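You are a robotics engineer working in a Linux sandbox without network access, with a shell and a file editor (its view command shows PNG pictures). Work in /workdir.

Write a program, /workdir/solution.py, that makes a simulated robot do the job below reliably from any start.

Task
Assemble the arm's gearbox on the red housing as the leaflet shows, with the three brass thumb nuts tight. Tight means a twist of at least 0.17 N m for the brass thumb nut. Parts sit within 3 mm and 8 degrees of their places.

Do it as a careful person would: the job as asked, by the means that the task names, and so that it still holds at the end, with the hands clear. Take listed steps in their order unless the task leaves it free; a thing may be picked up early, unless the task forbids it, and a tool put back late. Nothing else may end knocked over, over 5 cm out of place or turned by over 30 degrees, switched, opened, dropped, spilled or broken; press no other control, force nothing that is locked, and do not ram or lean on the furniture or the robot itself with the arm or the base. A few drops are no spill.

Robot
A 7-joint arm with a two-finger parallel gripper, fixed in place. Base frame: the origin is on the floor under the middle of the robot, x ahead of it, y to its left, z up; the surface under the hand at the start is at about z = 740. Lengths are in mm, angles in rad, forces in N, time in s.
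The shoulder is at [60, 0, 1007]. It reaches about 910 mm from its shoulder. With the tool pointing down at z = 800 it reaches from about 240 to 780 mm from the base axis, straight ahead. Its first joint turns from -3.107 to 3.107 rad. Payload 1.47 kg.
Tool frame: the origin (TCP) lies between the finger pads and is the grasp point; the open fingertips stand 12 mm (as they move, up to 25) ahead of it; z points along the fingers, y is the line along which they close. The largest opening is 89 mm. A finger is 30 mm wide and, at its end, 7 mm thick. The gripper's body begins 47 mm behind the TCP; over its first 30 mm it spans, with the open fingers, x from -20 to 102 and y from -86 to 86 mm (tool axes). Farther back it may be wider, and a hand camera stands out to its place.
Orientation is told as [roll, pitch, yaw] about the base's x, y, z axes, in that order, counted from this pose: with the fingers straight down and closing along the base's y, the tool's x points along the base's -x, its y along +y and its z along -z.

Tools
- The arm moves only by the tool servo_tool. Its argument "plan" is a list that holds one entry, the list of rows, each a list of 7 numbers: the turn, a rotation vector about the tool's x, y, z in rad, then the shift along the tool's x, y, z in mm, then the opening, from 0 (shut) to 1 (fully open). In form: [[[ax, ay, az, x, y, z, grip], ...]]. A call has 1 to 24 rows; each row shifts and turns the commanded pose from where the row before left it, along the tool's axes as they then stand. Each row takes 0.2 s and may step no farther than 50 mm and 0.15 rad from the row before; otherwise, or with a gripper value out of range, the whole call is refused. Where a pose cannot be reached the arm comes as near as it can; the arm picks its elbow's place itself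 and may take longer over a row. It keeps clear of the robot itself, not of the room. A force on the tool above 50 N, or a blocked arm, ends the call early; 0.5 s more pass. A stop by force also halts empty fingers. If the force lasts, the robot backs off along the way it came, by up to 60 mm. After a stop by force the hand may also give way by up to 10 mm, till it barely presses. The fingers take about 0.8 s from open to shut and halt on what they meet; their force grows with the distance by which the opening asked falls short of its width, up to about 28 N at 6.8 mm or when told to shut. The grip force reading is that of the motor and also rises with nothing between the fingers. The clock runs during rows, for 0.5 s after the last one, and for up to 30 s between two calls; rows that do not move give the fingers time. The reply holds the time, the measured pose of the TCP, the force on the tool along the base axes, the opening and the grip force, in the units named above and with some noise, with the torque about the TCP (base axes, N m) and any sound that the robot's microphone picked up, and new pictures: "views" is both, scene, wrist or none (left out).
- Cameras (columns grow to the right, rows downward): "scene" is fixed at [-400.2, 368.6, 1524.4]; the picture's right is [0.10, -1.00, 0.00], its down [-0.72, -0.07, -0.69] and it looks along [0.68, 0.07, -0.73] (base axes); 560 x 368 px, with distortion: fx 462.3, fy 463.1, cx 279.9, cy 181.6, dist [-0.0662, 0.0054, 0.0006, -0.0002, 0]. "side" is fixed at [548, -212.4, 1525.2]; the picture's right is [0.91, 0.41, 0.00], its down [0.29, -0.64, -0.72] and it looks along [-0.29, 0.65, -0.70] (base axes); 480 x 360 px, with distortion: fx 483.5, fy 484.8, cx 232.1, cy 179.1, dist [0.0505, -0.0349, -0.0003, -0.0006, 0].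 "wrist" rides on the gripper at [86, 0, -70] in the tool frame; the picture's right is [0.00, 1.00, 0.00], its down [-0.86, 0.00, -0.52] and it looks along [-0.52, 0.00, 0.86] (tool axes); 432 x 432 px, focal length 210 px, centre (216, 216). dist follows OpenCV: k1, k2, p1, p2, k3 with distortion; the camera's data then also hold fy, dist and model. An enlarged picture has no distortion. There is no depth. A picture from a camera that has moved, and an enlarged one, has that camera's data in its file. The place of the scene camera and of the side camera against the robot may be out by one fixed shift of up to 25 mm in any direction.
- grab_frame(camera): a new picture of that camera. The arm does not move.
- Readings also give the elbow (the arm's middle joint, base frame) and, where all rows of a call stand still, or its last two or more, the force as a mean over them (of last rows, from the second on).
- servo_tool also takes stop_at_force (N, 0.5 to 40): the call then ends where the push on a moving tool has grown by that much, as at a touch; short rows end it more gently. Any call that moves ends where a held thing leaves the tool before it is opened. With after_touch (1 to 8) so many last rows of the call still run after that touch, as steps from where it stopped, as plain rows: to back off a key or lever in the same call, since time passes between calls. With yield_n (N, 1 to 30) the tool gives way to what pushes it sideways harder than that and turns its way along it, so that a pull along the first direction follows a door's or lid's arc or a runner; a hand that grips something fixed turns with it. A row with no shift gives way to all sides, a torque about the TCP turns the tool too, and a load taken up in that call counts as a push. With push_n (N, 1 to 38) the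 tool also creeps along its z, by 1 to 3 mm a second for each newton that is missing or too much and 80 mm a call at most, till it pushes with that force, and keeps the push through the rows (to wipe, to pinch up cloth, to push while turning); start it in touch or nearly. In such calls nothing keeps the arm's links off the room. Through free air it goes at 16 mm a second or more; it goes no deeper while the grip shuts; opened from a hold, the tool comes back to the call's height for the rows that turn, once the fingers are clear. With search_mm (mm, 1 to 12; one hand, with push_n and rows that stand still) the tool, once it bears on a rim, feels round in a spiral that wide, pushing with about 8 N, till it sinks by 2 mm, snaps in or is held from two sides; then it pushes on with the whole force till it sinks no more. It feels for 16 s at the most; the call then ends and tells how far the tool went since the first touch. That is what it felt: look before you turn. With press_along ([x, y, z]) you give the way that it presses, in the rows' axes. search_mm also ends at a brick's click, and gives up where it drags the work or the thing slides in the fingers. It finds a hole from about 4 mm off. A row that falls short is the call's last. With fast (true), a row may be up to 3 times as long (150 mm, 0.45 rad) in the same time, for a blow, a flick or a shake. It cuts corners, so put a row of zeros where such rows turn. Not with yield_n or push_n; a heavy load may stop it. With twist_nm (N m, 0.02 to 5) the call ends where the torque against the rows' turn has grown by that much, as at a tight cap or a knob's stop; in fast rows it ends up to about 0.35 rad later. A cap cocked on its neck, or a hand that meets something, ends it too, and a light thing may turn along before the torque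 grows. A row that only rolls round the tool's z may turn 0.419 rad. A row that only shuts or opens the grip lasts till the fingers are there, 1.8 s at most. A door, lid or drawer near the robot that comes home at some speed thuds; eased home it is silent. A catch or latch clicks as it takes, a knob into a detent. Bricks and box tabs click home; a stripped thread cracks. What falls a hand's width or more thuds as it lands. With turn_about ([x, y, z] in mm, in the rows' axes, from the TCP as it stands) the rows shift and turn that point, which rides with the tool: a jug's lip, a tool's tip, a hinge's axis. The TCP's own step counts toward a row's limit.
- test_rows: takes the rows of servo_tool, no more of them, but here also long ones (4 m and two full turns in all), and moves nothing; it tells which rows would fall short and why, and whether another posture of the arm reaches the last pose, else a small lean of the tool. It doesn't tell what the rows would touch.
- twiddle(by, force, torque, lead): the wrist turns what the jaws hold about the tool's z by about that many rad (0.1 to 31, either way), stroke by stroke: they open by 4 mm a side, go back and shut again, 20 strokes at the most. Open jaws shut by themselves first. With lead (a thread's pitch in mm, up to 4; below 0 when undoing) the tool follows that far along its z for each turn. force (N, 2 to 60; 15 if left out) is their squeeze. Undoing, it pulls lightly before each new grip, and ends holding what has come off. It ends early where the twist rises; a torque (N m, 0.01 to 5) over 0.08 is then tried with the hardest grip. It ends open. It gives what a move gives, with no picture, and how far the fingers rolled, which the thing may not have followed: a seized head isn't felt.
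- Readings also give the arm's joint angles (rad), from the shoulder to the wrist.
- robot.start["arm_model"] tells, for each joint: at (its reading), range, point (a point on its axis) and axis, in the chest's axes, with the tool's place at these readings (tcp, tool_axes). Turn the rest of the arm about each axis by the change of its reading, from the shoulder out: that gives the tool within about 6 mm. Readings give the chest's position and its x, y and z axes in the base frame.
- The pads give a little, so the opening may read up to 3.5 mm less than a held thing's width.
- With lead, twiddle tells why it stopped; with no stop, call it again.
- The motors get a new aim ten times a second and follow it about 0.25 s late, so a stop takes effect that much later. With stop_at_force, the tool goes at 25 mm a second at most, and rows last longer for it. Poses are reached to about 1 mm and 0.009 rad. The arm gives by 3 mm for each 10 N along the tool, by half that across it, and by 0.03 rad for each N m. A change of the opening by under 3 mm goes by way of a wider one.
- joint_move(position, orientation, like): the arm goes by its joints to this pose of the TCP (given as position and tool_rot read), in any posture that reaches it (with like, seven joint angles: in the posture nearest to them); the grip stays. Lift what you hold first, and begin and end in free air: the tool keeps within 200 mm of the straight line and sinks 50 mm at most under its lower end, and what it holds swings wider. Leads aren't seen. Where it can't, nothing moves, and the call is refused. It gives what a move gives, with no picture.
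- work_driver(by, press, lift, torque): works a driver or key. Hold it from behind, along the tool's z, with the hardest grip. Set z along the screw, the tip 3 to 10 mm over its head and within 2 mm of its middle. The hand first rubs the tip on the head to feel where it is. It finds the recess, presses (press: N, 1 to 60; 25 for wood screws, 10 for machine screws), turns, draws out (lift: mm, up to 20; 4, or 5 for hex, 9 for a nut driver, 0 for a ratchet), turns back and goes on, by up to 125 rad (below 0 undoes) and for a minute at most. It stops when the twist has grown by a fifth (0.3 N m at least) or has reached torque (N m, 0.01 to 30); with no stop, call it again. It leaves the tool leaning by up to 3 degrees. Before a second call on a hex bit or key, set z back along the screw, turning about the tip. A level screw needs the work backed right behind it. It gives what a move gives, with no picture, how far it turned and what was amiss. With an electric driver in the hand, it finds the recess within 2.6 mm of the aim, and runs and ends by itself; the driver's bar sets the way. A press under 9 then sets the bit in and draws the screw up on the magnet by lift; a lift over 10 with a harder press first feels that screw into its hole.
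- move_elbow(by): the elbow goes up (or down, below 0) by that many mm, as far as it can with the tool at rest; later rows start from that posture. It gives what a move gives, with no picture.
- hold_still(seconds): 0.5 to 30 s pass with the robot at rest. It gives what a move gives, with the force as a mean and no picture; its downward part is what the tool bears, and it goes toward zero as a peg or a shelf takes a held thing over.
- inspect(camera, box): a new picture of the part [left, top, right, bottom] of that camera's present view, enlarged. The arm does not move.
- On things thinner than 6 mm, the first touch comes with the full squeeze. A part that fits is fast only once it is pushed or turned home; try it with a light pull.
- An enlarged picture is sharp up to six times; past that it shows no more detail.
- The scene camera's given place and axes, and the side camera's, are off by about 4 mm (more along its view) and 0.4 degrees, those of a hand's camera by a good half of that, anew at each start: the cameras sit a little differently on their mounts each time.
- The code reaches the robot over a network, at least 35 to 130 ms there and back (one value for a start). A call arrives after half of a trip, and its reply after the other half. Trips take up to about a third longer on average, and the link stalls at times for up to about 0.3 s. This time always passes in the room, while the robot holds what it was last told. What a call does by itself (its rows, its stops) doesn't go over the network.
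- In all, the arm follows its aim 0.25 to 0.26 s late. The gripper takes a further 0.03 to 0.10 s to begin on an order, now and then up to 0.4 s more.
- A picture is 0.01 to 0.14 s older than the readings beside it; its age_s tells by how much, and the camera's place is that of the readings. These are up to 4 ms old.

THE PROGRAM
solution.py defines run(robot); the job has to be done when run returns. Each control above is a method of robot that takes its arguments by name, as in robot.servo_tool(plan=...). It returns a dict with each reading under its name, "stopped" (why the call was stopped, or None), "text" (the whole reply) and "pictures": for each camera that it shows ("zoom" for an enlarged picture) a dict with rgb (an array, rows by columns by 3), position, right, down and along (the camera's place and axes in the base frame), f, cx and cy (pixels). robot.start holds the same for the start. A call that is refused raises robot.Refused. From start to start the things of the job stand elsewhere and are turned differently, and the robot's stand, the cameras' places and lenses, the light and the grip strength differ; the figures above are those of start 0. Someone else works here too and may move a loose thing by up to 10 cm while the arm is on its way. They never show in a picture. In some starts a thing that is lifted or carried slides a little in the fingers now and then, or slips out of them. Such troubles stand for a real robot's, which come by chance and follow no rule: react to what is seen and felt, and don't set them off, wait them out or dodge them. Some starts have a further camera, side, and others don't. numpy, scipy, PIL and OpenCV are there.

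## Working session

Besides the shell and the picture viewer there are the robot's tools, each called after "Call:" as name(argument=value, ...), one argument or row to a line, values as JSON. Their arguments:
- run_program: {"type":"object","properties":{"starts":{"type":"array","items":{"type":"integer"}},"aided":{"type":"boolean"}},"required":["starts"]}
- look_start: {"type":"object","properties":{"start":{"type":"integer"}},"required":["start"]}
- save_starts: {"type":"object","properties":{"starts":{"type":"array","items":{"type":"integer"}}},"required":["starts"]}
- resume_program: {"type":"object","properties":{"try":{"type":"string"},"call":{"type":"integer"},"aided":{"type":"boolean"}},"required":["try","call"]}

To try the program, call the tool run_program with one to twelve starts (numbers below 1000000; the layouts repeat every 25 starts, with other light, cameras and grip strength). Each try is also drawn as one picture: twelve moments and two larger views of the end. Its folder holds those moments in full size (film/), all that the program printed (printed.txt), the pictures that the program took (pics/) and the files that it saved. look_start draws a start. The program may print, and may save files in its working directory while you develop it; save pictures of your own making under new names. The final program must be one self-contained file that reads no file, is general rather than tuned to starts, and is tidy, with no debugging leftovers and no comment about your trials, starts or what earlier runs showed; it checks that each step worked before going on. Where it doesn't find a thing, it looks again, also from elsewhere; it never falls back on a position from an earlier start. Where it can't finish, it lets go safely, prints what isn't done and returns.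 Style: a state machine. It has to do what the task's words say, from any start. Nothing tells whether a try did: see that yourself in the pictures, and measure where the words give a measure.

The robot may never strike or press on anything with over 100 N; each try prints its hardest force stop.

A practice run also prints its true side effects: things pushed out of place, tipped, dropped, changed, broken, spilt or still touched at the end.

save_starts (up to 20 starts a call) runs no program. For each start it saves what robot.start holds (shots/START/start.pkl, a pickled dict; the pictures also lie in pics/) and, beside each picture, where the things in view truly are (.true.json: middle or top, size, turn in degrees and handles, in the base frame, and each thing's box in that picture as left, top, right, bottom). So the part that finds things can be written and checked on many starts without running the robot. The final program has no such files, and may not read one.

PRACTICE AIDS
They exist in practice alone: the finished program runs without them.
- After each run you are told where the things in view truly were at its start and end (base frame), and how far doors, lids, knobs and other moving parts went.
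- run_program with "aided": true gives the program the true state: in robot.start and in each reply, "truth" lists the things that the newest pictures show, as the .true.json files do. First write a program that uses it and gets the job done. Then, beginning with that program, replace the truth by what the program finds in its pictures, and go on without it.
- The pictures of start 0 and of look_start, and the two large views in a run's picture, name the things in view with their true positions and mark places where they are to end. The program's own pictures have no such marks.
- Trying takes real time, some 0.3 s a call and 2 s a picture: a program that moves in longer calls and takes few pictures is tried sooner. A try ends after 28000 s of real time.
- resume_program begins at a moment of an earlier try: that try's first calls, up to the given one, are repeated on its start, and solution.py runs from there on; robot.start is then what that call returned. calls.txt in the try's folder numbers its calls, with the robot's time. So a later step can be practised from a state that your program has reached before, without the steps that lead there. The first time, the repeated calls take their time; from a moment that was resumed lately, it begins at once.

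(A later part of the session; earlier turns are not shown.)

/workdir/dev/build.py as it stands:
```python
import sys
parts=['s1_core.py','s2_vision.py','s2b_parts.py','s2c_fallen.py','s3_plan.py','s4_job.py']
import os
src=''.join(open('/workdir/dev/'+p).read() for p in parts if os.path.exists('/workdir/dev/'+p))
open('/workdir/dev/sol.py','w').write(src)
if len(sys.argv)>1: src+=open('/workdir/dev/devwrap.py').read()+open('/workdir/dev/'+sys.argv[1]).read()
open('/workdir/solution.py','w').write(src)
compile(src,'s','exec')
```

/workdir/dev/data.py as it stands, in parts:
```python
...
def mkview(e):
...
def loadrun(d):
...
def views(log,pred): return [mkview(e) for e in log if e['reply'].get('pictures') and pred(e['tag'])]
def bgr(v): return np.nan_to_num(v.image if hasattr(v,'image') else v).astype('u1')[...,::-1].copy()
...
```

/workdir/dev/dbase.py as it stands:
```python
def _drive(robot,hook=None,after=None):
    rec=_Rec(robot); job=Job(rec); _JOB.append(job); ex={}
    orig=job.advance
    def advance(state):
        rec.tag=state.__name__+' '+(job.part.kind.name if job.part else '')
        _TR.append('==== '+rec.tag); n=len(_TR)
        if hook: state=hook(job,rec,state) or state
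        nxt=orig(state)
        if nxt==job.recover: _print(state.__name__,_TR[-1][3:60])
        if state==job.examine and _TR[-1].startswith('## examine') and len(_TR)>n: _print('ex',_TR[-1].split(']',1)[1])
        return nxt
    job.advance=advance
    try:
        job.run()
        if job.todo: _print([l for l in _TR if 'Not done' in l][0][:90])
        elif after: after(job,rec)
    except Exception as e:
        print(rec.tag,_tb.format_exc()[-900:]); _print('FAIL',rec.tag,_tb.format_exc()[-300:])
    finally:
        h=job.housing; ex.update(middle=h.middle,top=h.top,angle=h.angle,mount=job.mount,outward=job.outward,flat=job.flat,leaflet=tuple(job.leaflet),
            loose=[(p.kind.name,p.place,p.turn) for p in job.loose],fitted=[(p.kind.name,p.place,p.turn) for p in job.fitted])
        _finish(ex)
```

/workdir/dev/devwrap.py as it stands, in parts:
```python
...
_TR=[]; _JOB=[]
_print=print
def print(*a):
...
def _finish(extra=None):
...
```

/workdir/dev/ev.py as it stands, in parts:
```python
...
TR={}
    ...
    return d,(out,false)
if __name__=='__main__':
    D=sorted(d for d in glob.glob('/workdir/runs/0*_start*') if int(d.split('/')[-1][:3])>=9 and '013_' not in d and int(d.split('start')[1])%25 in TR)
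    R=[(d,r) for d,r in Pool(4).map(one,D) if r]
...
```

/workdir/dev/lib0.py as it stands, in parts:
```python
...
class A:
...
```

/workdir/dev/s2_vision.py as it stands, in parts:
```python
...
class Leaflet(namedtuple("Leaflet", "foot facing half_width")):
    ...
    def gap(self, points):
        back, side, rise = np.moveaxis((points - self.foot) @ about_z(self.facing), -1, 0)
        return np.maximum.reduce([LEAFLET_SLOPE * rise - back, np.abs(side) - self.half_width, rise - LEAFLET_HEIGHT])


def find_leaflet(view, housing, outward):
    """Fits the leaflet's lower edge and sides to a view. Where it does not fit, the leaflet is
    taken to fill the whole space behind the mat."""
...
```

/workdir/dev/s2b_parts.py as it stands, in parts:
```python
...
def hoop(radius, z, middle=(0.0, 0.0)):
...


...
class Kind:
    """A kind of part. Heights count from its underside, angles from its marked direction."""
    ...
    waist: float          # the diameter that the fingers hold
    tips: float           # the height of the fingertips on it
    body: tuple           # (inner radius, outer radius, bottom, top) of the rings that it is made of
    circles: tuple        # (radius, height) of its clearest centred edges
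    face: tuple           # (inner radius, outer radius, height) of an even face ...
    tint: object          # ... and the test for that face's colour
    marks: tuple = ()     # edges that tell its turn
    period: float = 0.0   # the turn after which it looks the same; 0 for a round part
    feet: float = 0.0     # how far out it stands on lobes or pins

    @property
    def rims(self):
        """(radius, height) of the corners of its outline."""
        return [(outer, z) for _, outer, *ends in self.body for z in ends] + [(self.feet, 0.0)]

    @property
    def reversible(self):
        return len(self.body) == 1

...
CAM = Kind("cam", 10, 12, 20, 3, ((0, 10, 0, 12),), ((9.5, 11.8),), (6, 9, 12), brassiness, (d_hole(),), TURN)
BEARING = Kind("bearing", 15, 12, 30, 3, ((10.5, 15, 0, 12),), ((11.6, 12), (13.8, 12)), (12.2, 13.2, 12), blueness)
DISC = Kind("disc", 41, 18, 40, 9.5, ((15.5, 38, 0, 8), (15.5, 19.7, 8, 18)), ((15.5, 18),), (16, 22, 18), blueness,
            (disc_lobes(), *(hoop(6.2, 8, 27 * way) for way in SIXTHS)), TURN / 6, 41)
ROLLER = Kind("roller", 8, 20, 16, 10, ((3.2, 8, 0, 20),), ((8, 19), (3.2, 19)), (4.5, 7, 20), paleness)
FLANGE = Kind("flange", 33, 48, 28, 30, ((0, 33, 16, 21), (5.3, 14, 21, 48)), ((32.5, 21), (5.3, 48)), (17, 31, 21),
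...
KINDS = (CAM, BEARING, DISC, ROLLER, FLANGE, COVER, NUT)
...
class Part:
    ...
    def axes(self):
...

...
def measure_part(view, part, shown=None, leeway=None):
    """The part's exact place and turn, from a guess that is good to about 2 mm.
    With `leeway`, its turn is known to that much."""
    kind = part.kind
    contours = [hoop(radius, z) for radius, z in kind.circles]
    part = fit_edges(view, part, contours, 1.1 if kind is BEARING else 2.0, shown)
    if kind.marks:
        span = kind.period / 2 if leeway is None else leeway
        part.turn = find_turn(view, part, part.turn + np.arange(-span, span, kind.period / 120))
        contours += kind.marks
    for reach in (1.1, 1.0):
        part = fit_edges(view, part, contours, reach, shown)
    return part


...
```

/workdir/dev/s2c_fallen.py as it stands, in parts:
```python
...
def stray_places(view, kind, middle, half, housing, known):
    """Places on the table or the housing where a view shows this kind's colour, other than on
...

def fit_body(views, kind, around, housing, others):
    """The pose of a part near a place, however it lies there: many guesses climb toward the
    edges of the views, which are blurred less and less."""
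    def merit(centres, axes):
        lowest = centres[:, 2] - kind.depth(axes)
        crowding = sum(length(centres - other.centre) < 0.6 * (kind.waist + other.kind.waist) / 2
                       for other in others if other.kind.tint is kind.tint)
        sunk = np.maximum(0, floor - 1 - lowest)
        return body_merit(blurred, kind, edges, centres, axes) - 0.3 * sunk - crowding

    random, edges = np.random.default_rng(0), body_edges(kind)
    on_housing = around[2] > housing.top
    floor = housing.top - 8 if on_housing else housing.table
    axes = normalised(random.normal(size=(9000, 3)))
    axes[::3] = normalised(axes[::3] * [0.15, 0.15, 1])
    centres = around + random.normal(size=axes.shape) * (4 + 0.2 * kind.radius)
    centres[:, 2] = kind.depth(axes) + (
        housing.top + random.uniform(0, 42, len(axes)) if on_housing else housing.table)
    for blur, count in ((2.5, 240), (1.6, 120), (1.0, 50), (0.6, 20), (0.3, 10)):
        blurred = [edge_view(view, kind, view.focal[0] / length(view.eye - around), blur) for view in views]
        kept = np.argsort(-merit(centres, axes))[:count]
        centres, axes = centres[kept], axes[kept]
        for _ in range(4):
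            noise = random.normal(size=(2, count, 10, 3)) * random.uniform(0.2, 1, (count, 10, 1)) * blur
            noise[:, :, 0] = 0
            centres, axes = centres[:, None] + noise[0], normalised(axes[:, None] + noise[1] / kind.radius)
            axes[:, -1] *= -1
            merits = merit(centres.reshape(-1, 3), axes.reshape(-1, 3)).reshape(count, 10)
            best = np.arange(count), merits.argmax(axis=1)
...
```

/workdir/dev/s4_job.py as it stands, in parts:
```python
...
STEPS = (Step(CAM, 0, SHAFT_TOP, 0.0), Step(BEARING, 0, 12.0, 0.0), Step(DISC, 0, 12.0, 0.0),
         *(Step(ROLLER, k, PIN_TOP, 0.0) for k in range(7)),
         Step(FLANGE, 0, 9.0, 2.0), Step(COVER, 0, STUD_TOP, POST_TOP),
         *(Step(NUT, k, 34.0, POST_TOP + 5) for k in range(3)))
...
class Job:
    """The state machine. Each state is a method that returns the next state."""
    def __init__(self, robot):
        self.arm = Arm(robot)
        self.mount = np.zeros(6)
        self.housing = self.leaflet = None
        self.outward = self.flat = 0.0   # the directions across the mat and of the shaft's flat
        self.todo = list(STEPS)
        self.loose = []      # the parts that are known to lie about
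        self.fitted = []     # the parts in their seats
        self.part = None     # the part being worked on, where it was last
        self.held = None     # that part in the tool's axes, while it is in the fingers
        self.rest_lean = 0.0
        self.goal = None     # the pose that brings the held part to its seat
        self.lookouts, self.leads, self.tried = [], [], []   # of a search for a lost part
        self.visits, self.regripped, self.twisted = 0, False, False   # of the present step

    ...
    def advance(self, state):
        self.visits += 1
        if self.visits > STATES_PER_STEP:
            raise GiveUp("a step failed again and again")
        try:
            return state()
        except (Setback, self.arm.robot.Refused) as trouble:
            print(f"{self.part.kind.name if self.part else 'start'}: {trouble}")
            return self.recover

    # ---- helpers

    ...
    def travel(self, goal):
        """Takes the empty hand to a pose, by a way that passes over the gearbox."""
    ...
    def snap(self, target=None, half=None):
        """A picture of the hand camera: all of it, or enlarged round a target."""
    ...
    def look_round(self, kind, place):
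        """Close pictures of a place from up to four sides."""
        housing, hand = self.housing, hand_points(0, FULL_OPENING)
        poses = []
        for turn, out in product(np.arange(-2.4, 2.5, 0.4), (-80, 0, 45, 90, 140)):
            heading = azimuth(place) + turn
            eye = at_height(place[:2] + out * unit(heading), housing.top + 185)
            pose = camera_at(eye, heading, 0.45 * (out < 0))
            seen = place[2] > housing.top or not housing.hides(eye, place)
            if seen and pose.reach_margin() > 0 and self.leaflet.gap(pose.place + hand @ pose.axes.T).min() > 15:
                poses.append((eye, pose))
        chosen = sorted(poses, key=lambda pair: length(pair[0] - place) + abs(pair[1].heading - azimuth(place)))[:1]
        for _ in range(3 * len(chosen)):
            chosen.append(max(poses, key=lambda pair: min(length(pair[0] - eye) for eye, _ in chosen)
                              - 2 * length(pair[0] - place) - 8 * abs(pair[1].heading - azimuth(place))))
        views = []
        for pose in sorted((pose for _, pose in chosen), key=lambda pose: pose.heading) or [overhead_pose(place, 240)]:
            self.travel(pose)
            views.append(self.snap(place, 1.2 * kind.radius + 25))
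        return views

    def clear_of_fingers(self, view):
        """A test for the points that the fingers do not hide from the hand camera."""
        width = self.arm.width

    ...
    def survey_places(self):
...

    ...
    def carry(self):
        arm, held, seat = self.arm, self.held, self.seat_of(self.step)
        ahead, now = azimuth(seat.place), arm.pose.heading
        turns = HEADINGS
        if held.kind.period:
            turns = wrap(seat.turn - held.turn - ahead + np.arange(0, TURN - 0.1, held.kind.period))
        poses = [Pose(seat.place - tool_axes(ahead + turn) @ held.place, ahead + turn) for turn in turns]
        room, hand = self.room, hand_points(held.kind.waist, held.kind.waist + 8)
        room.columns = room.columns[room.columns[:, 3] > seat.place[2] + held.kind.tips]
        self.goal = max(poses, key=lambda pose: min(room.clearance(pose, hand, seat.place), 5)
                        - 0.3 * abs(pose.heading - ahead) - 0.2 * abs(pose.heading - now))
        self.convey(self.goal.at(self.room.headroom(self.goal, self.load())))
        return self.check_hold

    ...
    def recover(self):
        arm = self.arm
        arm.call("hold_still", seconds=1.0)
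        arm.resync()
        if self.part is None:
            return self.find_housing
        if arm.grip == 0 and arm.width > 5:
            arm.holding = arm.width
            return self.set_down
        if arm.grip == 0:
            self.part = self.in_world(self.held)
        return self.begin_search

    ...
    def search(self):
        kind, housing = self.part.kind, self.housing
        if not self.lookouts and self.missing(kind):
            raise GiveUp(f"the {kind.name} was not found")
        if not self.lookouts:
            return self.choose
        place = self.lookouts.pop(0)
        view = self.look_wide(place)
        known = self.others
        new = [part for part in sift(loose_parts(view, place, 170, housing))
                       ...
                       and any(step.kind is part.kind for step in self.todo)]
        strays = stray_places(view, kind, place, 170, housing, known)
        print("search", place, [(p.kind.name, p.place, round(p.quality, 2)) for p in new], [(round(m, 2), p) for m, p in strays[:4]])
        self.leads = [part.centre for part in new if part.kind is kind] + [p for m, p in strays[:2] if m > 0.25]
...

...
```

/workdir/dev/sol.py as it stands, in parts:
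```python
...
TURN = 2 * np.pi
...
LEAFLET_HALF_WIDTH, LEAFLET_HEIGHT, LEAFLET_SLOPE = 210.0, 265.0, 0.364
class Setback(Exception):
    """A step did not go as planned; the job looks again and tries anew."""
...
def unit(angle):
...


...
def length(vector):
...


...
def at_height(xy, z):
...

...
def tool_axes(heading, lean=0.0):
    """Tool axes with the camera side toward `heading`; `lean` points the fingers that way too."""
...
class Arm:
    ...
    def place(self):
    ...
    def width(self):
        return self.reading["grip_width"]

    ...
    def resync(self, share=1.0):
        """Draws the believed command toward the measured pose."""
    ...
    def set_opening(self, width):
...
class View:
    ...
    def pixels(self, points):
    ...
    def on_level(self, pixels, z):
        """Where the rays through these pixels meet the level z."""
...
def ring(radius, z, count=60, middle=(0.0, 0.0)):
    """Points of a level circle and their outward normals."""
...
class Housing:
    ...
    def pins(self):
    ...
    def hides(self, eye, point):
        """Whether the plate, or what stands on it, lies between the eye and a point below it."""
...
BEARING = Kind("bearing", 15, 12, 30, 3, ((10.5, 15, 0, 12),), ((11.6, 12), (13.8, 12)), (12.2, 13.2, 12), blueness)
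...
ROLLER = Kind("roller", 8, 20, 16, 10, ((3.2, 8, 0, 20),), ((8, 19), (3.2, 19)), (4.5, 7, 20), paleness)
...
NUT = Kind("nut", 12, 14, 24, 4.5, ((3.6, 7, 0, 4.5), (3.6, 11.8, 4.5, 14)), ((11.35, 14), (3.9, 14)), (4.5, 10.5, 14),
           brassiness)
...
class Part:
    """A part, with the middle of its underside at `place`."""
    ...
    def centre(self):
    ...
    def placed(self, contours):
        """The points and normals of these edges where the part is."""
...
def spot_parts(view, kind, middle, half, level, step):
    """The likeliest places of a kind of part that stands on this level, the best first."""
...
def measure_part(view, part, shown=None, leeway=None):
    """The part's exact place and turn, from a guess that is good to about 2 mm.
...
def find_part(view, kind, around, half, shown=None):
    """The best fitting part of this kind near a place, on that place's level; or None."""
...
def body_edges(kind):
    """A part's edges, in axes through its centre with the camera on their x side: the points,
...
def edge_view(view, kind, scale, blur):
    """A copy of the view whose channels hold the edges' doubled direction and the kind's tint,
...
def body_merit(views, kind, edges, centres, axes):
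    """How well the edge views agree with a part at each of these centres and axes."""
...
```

```bash
cd /workdir/dev && cat > ev2.py <<'E'
from ev import *
from dataclasses import replace
def steel(colour):
    r,g,b=np.moveaxis(colour,-1,0)
    return np.clip(0.85+6*(b-np.maximum(r,g))/(b+15),0,1)
VAR={'now':BEARING,'outer':replace(BEARING,circles=((10.5,12),(15,12))),'four':replace(BEARING,circles=((10.5,12),(11.6,12),(13.8,12),(15,12))),
 'outer_s':replace(BEARING,circles=((10.5,12),(15,12)),tint=steel),'now_s':replace(BEARING,tint=steel),'mid_s':replace(BEARING,circles=((10.2,12),(15.2,12)),tint=steel,face=(11,14.5,12))}
def one(d):
    log,x,h,_=loadrun(d); T=TR[int(d.split('start')[1])%25]
    job=Job.__new__(Job); job.housing=h; job.outward=x['outward']
    V=views(log,lambda t:t.split(' ')[0]=='survey')[:8]
    if len(V)<8: return None
    c=[c for k,c in T if k=='bearing'][0]; big=[c for k,c in T if k in('disc','flange','cover')]; out={}
    for n,K in VAR.items():
        S=[s for v,pl in zip(V,job.survey_places()) for s in spot_parts(v,K,pl,170,h.table,0.9) if not h.hides(v.eye,s.top)]
        out[n]=(max([s.quality for s in S if length(s.place[:2]-c[:2])<3],default=0),max([s.quality for s in S if length(s.place[:2]-c[:2])>20 and all(length(s.place[:2]-b[:2])>40 for b in big)],default=0))
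    return out
if __name__=='__main__':
    D=sorted(d for d in glob.glob('/workdir/runs/0*_start*') if int(d.split('/')[-1][:3]) in(10,11,12) and int(d.split('start')[1])%25 in TR)
    R=[r for r in Pool(2).map(one,D) if r]
    for n in VAR: print(n,np.sort([r[n][0] for r in R])[:6],np.median([r[n][0] for r in R]).round(2),'false',np.sort([r[n][1] for r in R])[-4:])
E
time OMP_NUM_THREADS=1 OPENBLAS_NUM_THREADS=1 python3 ev2.py
```

```text
now [0.34 0.52 0.54 0.6  0.61 0.62] 0.65 false [0 0 0 0]
outer [0.59 0.64 0.64 0.66 0.67 0.73] 0.77 false [0 0 0 0]
four [0.44 0.6  0.62 0.63 0.64 0.64] 0.68 false [0 0 0 0]
outer_s [0.64 0.64 0.67 0.68 0.74 0.74] 0.78 false [0.21 0.21 0.26 0.29]
now_s [0.48 0.58 0.62 0.65 0.65 0.65] 0.67 false [0.22 0.24 0.26 0.29]
mid_s [0.61 0.61 0.61 0.62 0.7  0.71] 0.73 false [0.   0.2  0.26 0.31]
real	1m38.989s
user	2m29.678s
sys	0m28.336s
```

```bash
cd /workdir/dev && python3 - <<'E'
s=open('s2b_parts.py').read()
s=s.replace('''    feet: float = 0.0     # how far out it stands on lobes or pins
''','''    feet: float = 0.0     # how far out it stands on lobes or pins
    fine: tuple = ()      # circles that serve better from close by
''')
s=s.replace('''BEARING = Kind("bearing", 15, 12, 30, 3, ((10.5, 15, 0, 12),), ((11.6, 12), (13.8, 12)), (12.2, 13.2, 12), blueness)''',
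'''BEARING = Kind("bearing", 15, 12, 30, 3, ((10.5, 15, 0, 12),), ((10.5, 12), (15, 12)), (12.2, 13.2, 12), blueness,
               fine=((11.6, 12), (13.8, 12)))''')
s=s.replace("contours = [hoop(radius, z) for radius, z in kind.circles]","contours = [hoop(radius, z) for radius, z in kind.fine or kind.circles]")
open('s2b_parts.py','w').write(s)
E
python3 build.py; grep -n "^##\|^====" ../runs/012_start54/trace.txt | sed -n '/slipped/,$p' | head -24 | cut -c1-250
cat > v12.py <<'E'
from data import *
log,x,h,T=loadrun('/workdir/runs/012_start54')
V=views(log,lambda t:t.startswith('examine'))
cv2.imwrite('/workdir/tmp.png',np.vstack([np.hstack([cv2.resize(bgr(v),(260,260)) for v in V[i:i+4]]) for i in (0,4)]))
E
python3 v12.py
```

```text
612:## nut: it slipped out of the fingers
613:==== recover nut
615:==== begin_search nut
618:==== search nut
621:## search [167.59 563.56] [('nut', array([151.84, 582.42, 739.69]), 0.86)] [(np.float32(0.98), array([151.59, 582.56, 746.69])), (np.float32(0.42), array([243.59, 463.56, 819.69])), (np.float32(0.31), array([257.59, 502.56, 819.69]))]
622:==== examine nut
631:## examine [151.84 582.42 746.69] [151.89 582.59 746.44] [ 0.03  0.01 -1.  ] 2.5
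632:==== grip nut
633:## grasp Grasp(pose=Pose(place=array([156.5 , 584.61, 770.56]), heading=np.float64(0.4146578687958866), lean=-0.65), width=23.6, opening=37, rest_lean=np.float64(1.1))
640:==== set_down nut
641:## rest Pose(place=array([123.91, 580.53, 766.34]), heading=np.float64(0.2225596506539127), lean=np.float64(1.1))
647:==== begin_search nut
650:==== search nut
653:## search [148.18 586.24] [] [(np.float32(0.67), array([148.18, 597.24, 746.69])), (np.float32(0.67), array([148.18, 598.24, 746.69])), (np.float32(0.67), array([149.18, 598.24, 746.69])), (np.float32(0.23), array([249.18, 503.24, 819.69]))]
654:==== examine nut
663:## examine [148.18 597.24 746.69] [147.87 597.69 752.97] [ 0.15  0.03 -0.99] 0.65
664:==== examine nut
665:==== search nut
668:## search [125.85 479.88] [] [(np.float32(0.72), array([149.85, 600.88, 746.69])), (np.float32(0.49), array([-29.15, 440.88, 746.69])), (np.float32(0.42), array([ 25.85, 385.88, 746.69])), (np.float32(0.39), array([ -5.15, 365.88, 746.69]))]
669:==== examine nut
678:## examine [-29.15 440.88 746.69] [-26.4  425.95 753.03] [0.96 0.27 0.  ] 0.33
679:==== examine nut
680:==== search nut
683:## search [267.84 620.74] [] [(np.float32(0.73), array([143.84, 596.74, 746.69])), (np.float32(0.73), array([144.84, 596.74, 746.69])), (np.float32(0.59), array([313.84, 748.74, 746.69])), (np.float32(0.55), array([417.84, 666.74, 746.69]))]
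```

View /workdir/tmp.png

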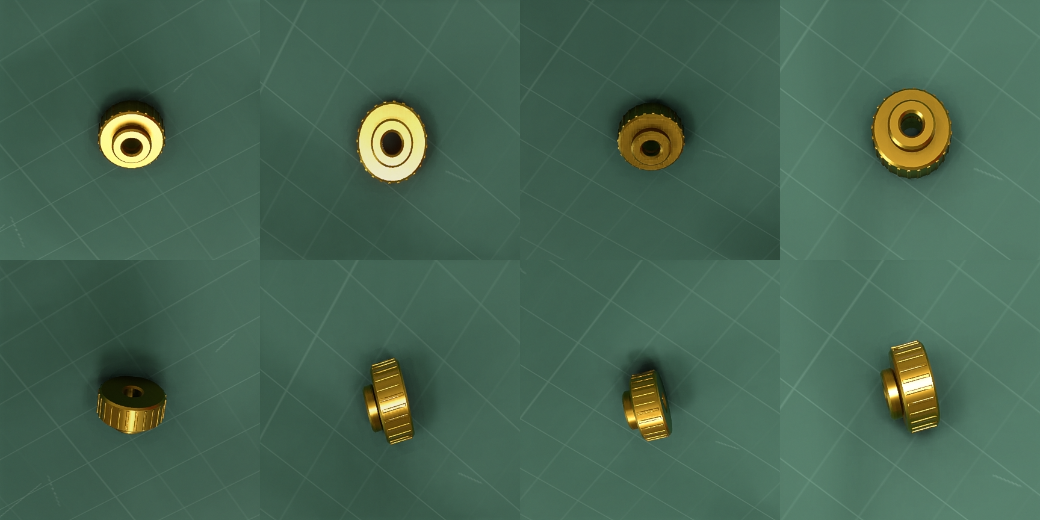

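```bash
cd /workdir/dev && cat > v12.py <<'E'
from data import *
log,x,h,T=loadrun('/workdir/runs/012_start54')
V=views(log,lambda t:t.startswith('examine'))[4:8]; K=NUT; E=body_edges(K); c=np.array([147.5,597.3,h.table+11.8])
for blur in (2.5,1.6,1,.6,.3):
    B=[edge_view(v,K,v.focal[0]/length(v.eye-c),blur) for v in V]
    g=np.stack(np.meshgrid(np.arange(-3,3.1,.5),np.arange(-3,3.1,.5),np.radians(np.arange(0,360,4))),-1).reshape(-1,3)
    C=c+at_height(g[:,:2],0.); A=at_height(unit(g[:,2]),0.); m=np.concatenate([body_merit(B,K,E,C[i:i+4000],A[i:i+4000]) for i in range(0,len(C),4000)]); k=m.argmax()
    print(blur,m.max().round(2),C[k],A[k],'wrong',body_merit(B,K,E,np.array([[147.87,597.69,752.97]]),np.array([[.15,.03,-.99]])))
ims=[]
for v,b in zip(V,B):
    im=bgr(v); p=Part(K,C[k]-7*A[k],0,0,A[k])
    for q in v.pixels(p.placed([ring(r,z,40) for r,z in K.rims])[0]): cv2.circle(im,tuple(int(round(u)) for u in q),1,(0,0,255),-1)
    f=b.image[...,0]+1j*b.image[...,1]; e=cv2.cvtColor(np.dstack([(np.angle(f)%TURN)/TURN*180,255+0*f.real,np.clip(abs(f)*220,0,255)]).astype('u1'),cv2.COLOR_HSV2BGR)
    s=im.shape[0]; ims.append(np.vstack([cv2.resize(i[s//4:-s//4,s//4:-s//4],(260,260)) for i in (im,e)]))
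cv2.imwrite('/workdir/tmp.png',np.hstack(ims))
E
python3 v12.py
```

```text
2.5 0.63 [148.5  600.3  751.49] [-0.1   0.99  0.  ] wrong [0.85]
1.6 1.15 [146.5  597.3  751.49] [0.99 0.14 0.  ] wrong [0.81]
1 1.54 [146.5  597.3  751.49] [0.99 0.14 0.  ] wrong [0.75]
0.6 1.71 [146.5  597.3  751.49] [0.99 0.14 0.  ] wrong [0.71]
0.3 1.72 [146.5  597.3  751.49] [0.99 0.14 0.  ] wrong [0.66]
```

View /workdir/tmp.png

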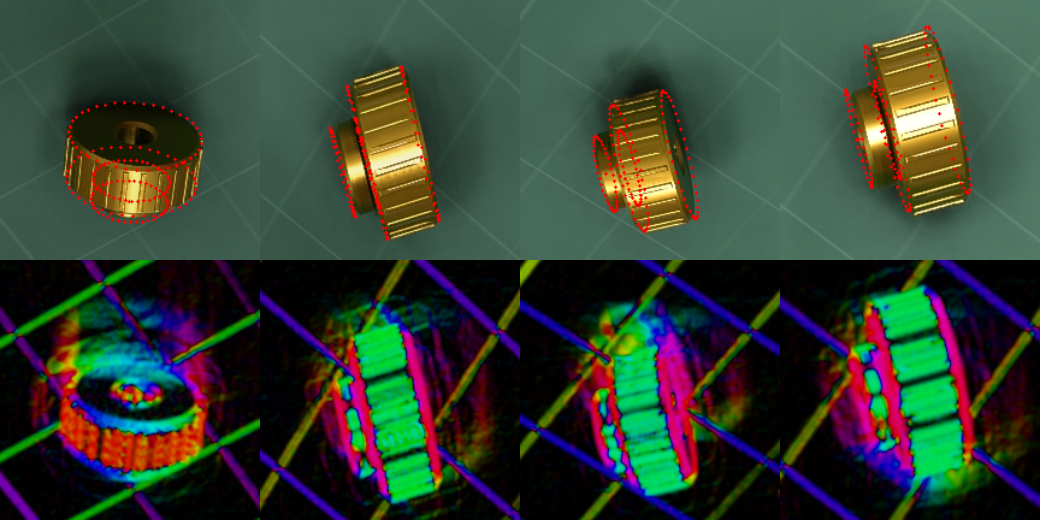

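```bash
cd /workdir/dev && grep -B5 "ended 129" ../runs/012_start54/trace.txt | cut -c1-330
cat > v12.py <<'E'
from data import *
ims=[]
for s,nm in ((51,'roller'),(52,'cover'),(54,'roller')):
    log,x,h,T=loadrun('/workdir/runs/012_start%d'%s)
    idx=[i for i,e in enumerate(log) if e['tag'].startswith('check_hold') and e['name']=='inspect']
    bad=[i for i in idx if log[i+1]['tag'].startswith('recover')][0]; nxt=idx[idx.index(bad)+1]
    ims.append(np.vstack([cv2.resize(bgr(mkview(log[i])),(330,330)) for i in (bad,nxt)]))
cv2.imwrite('/workdir/tmp.png',np.hstack(ims))
E
python3 v12.py
```

```text
402 1069.1 servo 11  p[-116.0, 507.4, 912.7] r[-0.002, -0.002, -2.342] F[-0.5, 1.0, -0.1] T[0.0, -0.03, 0.01] w88.8/0.1 j3=-0.251 j7=1.045 
403 inspect {'camera': 'wrist', 'box': [181, 175, 253, 247]} examine nut
404 1072.5 servo 13  p[-117.1, 389.3, 912.7] r[0.0, 0.005, -1.141] F[-1.0, 0.2, 0.2] T[-0.01, 0.02, 0.01] w88.8/0.0 j3=-0.096 j7=0.005 
405 inspect {'camera': 'wrist', 'box': [168, 38, 262, 132]} examine nut
406 1073.7 servo 7  p[-122.1, 399.9, 911.5] r[0.0, 0.004, -1.143] F[-0.7, 0.6, 0.1] T[-0.01, 0.01, 0.01] w88.8/0.1 j3=-0.094 j7=0.002 out of reach, approached as far as the arm can: row 2 (row 2: the arm would meet the robot's body; short by 28.0 mm and 0.0 rad)
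## nut: the hand ended 129 mm from its aim
```

View /workdir/tmp.png

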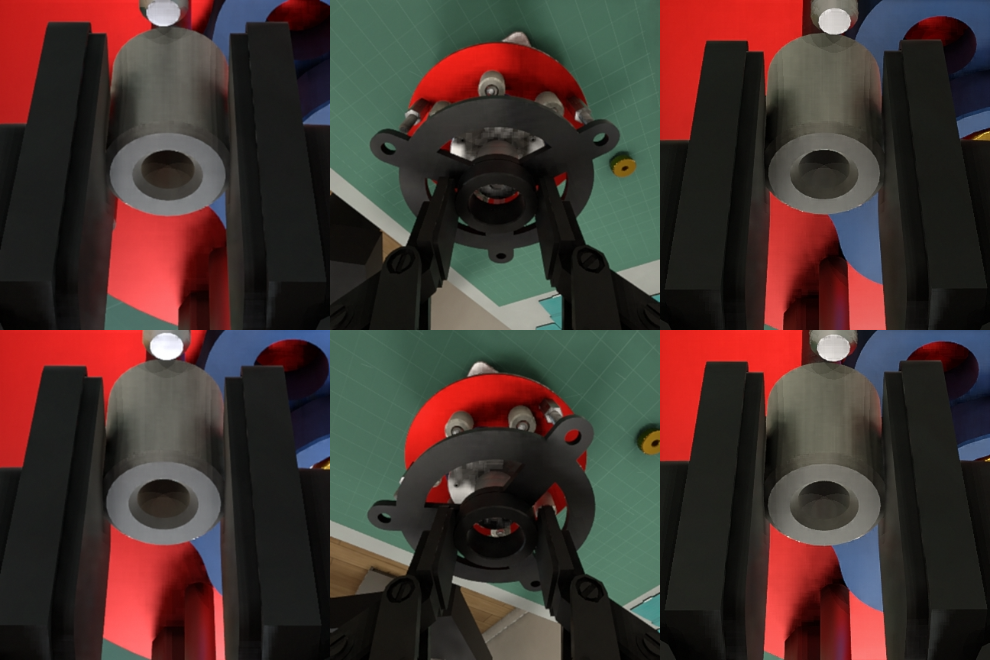

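```bash
cd /workdir/dev && cat > v12.py <<'E'
from data import *
from dataclasses import replace
VAR={'now':ROLLER,'face':replace(ROLLER,fine=((7.3,20),(3.95,20))),'face72':replace(ROLLER,fine=((7.15,20),(4.0,20))),'three':replace(ROLLER,fine=((7.3,20),(3.95,20),(3.2,19.2)))}
R={(n,t):[] for n in VAR for t in 'hls'}
class A: pass
for d in sorted(glob.glob('/workdir/runs/012_*')):
    log,x,h,T=loadrun(d); job=Job.__new__(Job); job.arm=A()
    for v in views(log,lambda t:t in('check_hold roller','locate roller','check_height roller')):
        job.arm.width=v.e['state']['grip_width']; t=v.e['tag']
        if t[6]=='h' and t[7]=='o': p=v.tool_place+v.tool_axes@[0,0,35]; k='h'
        elif t[0]=='l':
            q=find_part(v,ROLLER,at_height(v.on_level(np.array(v.image.shape[:2])/2.,h.table+20),h.table),8); k='l'
            if q is None: continue
            p=q.place
        else: p=at_height(h.pins[length(h.pins-v.tool_place[:2]).argmin()],h.top); k='s'
        for n,K in VAR.items():
            m=measure_part(v,Part(K,p),None if k=='l' else job.clear_of_fingers(v)); R[n,k].append((*((m.place-p)@v.tool_axes)[:2],m.quality))
for (n,k),r in R.items():
    r=np.array(r); print(n,k,len(r),'mean',r.mean(0),'sd',r.std(0),'max',np.abs(r[:,:2]).max(0),'q',np.sort(r[:,2])[:4])
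E
python3 v12.py
```

```text
now h 51 mean [-0.6  -0.07  0.77] sd [0.7  0.13 0.31] max [1.99 0.59] q [0. 0. 0. 0.]
now l 63 mean [0.   0.   0.99] sd [0.   0.   0.02] max [0.01 0.  ] q [0.91 0.91 0.91 0.93]
now s 49 mean [-0.32 -0.05  0.78] sd [0.22 0.25 0.05] max [0.67 0.55] q [0.7  0.71 0.71 0.71]
face h 51 mean [-0.27 -0.09  0.82] sd [0.78 0.09 0.08] max [1.81 0.31] q [0.48 0.55 0.72 0.74]
face l 63 mean [-0.02 -0.01  0.95] sd [0.04 0.04 0.12] max [0.12 0.11] q [0.55 0.55 0.55 0.55]
face s 49 mean [ 0.11 -0.05  0.76] sd [0.32 0.25 0.05] max [0.71 0.58] q [0.62 0.64 0.66 0.68]
face72 h 51 mean [-0.41 -0.1   0.82] sd [0.76 0.1  0.09] max [1.8  0.35] q [0.35 0.55 0.67 0.71]
face72 l 63 mean [-0.02 -0.01  0.4 ] sd [0.04 0.04 0.16] max [0.12 0.11] q [0. 0. 0. 0.]
face72 s 49 mean [ 0.05 -0.04  0.47] sd [0.36 0.25 0.29] max [0.82 0.56] q [0.15 0.17 0.17 0.19]
three h 51 mean [-0.38 -0.09  0.83] sd [0.74 0.09 0.1 ] max [1.76 0.26] q [0.41 0.43 0.66 0.66]
three l 63 mean [-0.   -0.01  0.93] sd [0.02 0.02 0.12] max [0.09 0.08] q [0.69 0.69 0.69 0.69]
three s 49 mean [ 0.01 -0.04  0.71] sd [0.27 0.25 0.05] max [0.66 0.59] q [0.56 0.64 0.64 0.64]
```

```bash
cd /workdir/dev && sed -i "s/^VAR=.*/VAR={'mid':replace(ROLLER,fine=((7.55,19.8),(3.7,19.8))),'mid2':replace(ROLLER,fine=((7.45,20),(3.85,20)))}/" v12.py && python3 v12.py;  grep -h -B30 "## held" ../runs/012_start5*/trace.txt | grep -h "## held" | awk '$NF<17 && $NF>15' | tr -d '[]' | awk '{print $3}' | sort -n | tr '\n' ' '
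```

```text
mid h 51 mean [-0.34 -0.08  0.83] sd [0.75 0.1  0.09] max [1.7 0.3] q [0.52 0.53 0.7  0.73]
mid l 63 mean [-0.   -0.01  0.99] sd [0.02 0.02 0.03] max [0.1  0.09] q [0.8  0.91 0.93 0.98]
mid s 49 mean [ 0.04 -0.04  0.76] sd [0.28 0.25 0.06] max [0.65 0.56] q [0.59 0.67 0.67 0.67]
mid2 h 51 mean [-0.26 -0.08  0.84] sd [0.74 0.1  0.08] max [1.81 0.25] q [0.51 0.52 0.75 0.75]
mid2 l 63 mean [-0.01 -0.01  0.92] sd [0.04 0.04 0.16] max [0.12 0.11] q [0.55 0.55 0.55 0.55]
mid2 s 49 mean [ 0.13 -0.04  0.76] sd [0.31 0.25 0.05] max [0.69 0.58] q [0.62 0.66 0.68 0.68]
-1.3 -1.22 -1.2 -1.17 -1.1 -1.09 -1.03 -1.01 -0.93 -0.92 -0.9 -0.89 -0.86 -0.8 -0.8 -0.79 -0.78 -0.76 -0.74 -0.73 -0.69 -0.68 -0.66 -0.65 -0.63 -0.63 -0.58 -0.58 -0.51 -0.5 -0.49 -0.48 -0.46 -0.45 -0.41 -0.4 -0.38 -0.37 -0.37 -0.33 -0.32 -0.31 -0.27 -0.27 -0.26 -0.19 -0.15 -0.07 0. 0.01 0.07 
```

```bash
cd /workdir/dev && python3 - <<'E'
def sub(f,a,b):
    s=open(f).read(); assert s.count(a)==1,(f,a,s.count(a)); open(f,'w').write(s.replace(a,b))
open('sub.py','w').write('''def sub(f,a,b):
    s=open('/workdir/dev/'+f).read(); assert s.count(a)==1,(f,a,s.count(a)); open('/workdir/dev/'+f,'w').write(s.replace(a,b))
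def between(f,a,b,new):
    s=open('/workdir/dev/'+f).read(); i=s.index(a); j=s.index(b,i+1) if b else len(s); open('/workdir/dev/'+f,'w').write(s[:i]+new+s[j:])
''')
sub('s2b_parts.py','((8, 19), (3.2, 19)), (4.5, 7, 20), paleness)','((8, 19), (3.2, 19)), (4.5, 7, 20), paleness,\n              fine=((7.55, 19.8), (3.7, 19.8)))')
sub('s2c_fallen.py','''def fit_body(''','''def shortlist(merits, axes, count):
    """The best guesses, with a handicap for each better one that points the same way."""
    order = np.argsort(-merits)[:2000]
    rivals = np.tril(axes[order] @ axes[order].T > 0.93, -1).sum(axis=1)
    return order[np.argsort(0.3 * np.log1p(rivals) - merits[order])[:count]]


def fit_body(''')
sub('s2c_fallen.py','''        sunk = np.maximum(0, floor - 1 - lowest)
        return body_merit(blurred, kind, edges, centres, axes) - 0.3 * sunk - crowding
''','''        sunk, afloat = np.maximum(0, floor - 1 - lowest), np.maximum(0, lowest - floor - 1) * (not on_housing)
        return body_merit(blurred, kind, edges, centres, axes) - 0.3 * sunk - 0.04 * afloat - crowding
''')
sub('s2c_fallen.py','kept = np.argsort(-merit(centres, axes))[:count]','kept = shortlist(merit(centres, axes), axes, count)')
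sub('s2c_fallen.py','((2.5, 240), (1.6, 120), (1.0, 50), (0.6, 20), (0.3, 10))','((2.0, 300), (1.4, 160), (0.9, 70), (0.6, 20), (0.3, 8))')
sub('s2_vision.py','''rise - LEAFLET_HEIGHT])
''','''rise - LEAFLET_HEIGHT])

    def hides(self, eye, point):
        return self.gap(np.linspace(eye, point, 30)).min() < 0
''')
sub('s4_job.py','''            self.travel(pose)
            views.append(self.snap(place, 1.2 * kind.radius + 25))
        return views
''','''            try:
                self.travel(pose)
                views.append(self.snap(place, 1.2 * kind.radius + 25))
            except Setback:
                self.arm.resync()
        return views or [self.snap()]
''')
sub('s4_job.py','''            return self.recover

''','''            self.failed = state
            return self.recover

''')
sub('s4_job.py','''        if self.part is None:
            return self.find_housing
''','''        if self.part is None:
            return self.find_housing
        if self.failed in (self.search, self.examine):
            return self.examine
''')
sub('s4_job.py','''        self.lookouts, self.leads''','''        self.failed = None   # the state that met the last setback
        self.lookouts, self.leads''')
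sub('s4_job.py','''        strays = stray_places(view, kind, place, 170, housing, known)
''','''        strays = [pair for pair in stray_places(view, kind, place, 170, housing, known)
                  if not self.leaflet.hides(view.eye, pair[1])]
''')
E
python3 build.py; cat > v12.py <<'E'
from data import *
import time,re
from multiprocessing import Pool
def one(s):
    log,x,h,T=loadrun('/workdir/runs/012_start%d'%s); tr=[l for l in open('/workdir/runs/012_start%d/trace.txt'%s) if l.startswith('## examine')]
    idx=[i for i,e in enumerate(log) if e['tag'].startswith('examine') and e['name']=='inspect']; out=[]
    for k,l in enumerate(tr[:5 if s==57 else 2]):
        V=[mkview(log[i]) for i in idx[4*k:4*k+4]]; K={q.name:q for q in KINDS}[V[0].e['tag'].split()[1]]
        lead=np.array(l.split('[')[1].split(']')[0].split(),float); t=time.time(); p=fit_body(V,K,lead,h,[])
        out.append(f"{s} {K.name} {l.split(']',1)[1].strip()} -> {p.centre} {np.array(p.axis)} {p.quality:.2f} {time.time()-t:.0f}s")
    return '\n'.join(out)
print('\n'.join(Pool(2).map(one,[54,57,56,52])))
E
export OMP_NUM_THREADS=1 OPENBLAS_NUM_THREADS=1; python3 v12.py
```

```text
54 nut [151.89 582.59 746.44] [ 0.03  0.01 -1.  ] 2.5 -> [152.01 582.61 746.46] [ 0.02  0.01 -1.  ] 2.50 13s
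54 nut [147.87 597.69 752.97] [ 0.15  0.03 -0.99] 0.65 -> [146.62 597.25 751.36] [0.99 0.11 0.  ] 1.81 13s
57 roller [295.92 375.22 748.04] [-0.25 -0.97  0.01] 1.81 -> [295.89 375.19 747.87] [-0.26 -0.97  0.01] 1.82 8s
57 roller [296.15 360.08 748.81] [ 0.01 -0.01  1.  ] 1.8 -> [296.23 360.12 748.73] [ 0.01 -0.02  1.  ] 1.81 7s
57 roller [184.21 550.19 747.42] [-0.93 -0.37  0.03] 1.71 -> [184.21 550.21 747.72] [-0.93 -0.37  0.03] 1.71 7s
57 roller [205.28 513.02 748.29] [-0.95 -0.31  0.  ] 1.69 -> [205.4  513.05 747.55] [-0.95 -0.32  0.03] 1.69 7s
57 roller [173.27 489.64 749.03] [-0.01 -0.03  1.  ] 1.93 -> [173.07 489.16 749.04] [0.01 0.02 1.  ] 1.93 8s
56 cam [462.4  525.08 746.57] [-0.03 -0.01  1.  ] 1.68 -> [462.32 525.03 746.62] [-0.    0.02  1.  ] 1.68 5s
56 cam [478.04 219.08 804.73] [-0.02  0.02  1.  ] 1.67 -> [478.05 218.97 804.64] [-0.02  0.01  1.  ] 1.68 5s
52 roller [305.08 581.5  747.49] [0.69 0.72 0.05] 0.13 -> [305.17 581.66 747.61] [0.69 0.73 0.05] 0.13 7s
52 roller [336.52 717.86 749.34] [0.65 0.72 0.25] 0.41 -> [343.89 710.87 750.04] [0.66 0.7  0.26] 0.40 7s
```

```bash
cd /workdir/dev && python3 - <<'E'
s=open('dbase.py').read()
s=s.replace("""        if state==job.examine and _TR[-1].startswith('## examine') and len(_TR)>n: _print('ex',_TR[-1].split(']',1)[1])
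""","""        if state==job.examine and nxt not in(job.examine,job.search,job.recover): _out.append(f"{job.part.kind.name}:t{job.part.tilt:.1f},z{job.part.centre[2]-job.housing.table:.0f},d{length(job.part.centre[:2]-job.housing.middle):.0f}")
""").replace("_print(state.__name__,_TR[-1][3:60])","_out.append('|'+state.__name__+' '+_TR[-1][3:32])").replace("        _finish(ex)\n","        _finish(ex); _print(' '.join(_out)[-1100:].replace('it slipped out of the fin','SLIP').replace('it is not where it','moved'))\n")
open('dbase.py','w').write("_out=[]\n"+s)
E
cat > d3x.py <<'E'
_P=0.35
def _hook(job,rec,state):
    arm=job.arm
    if not hasattr(job,'_rng'):
        job._rng=np.random.default_rng(int(rec.start['pictures']['scene']['rgb'].sum())%100000); job._drop=False; orig=arm._send
        for st in STEPS[-3:]: st.seat=34.0
        def send(rows,**o):
            if job._drop and len(rows)>4:
                job._drop=False; k=job._rng.integers(1,len(rows)); rows=[list(r) for r in rows[:k+2]]
                for r in rows[k:]: r[6]=(arm.width+14)/89
                arm.holding=0; orig(rows,**o); arm.set_opening(0); raise Setback('drop')
            return orig(rows,**o)
        arm._send=send
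    job._drop=state==job.carry and job._rng.random()<_P
    if state==job.tighten: job.twisted=True; return job.release
def run(robot): _drive(robot,_hook)
E
cat dbase.py d3x.py > d3.py; python3 build.py d3.py
```

```text
(no output)
```

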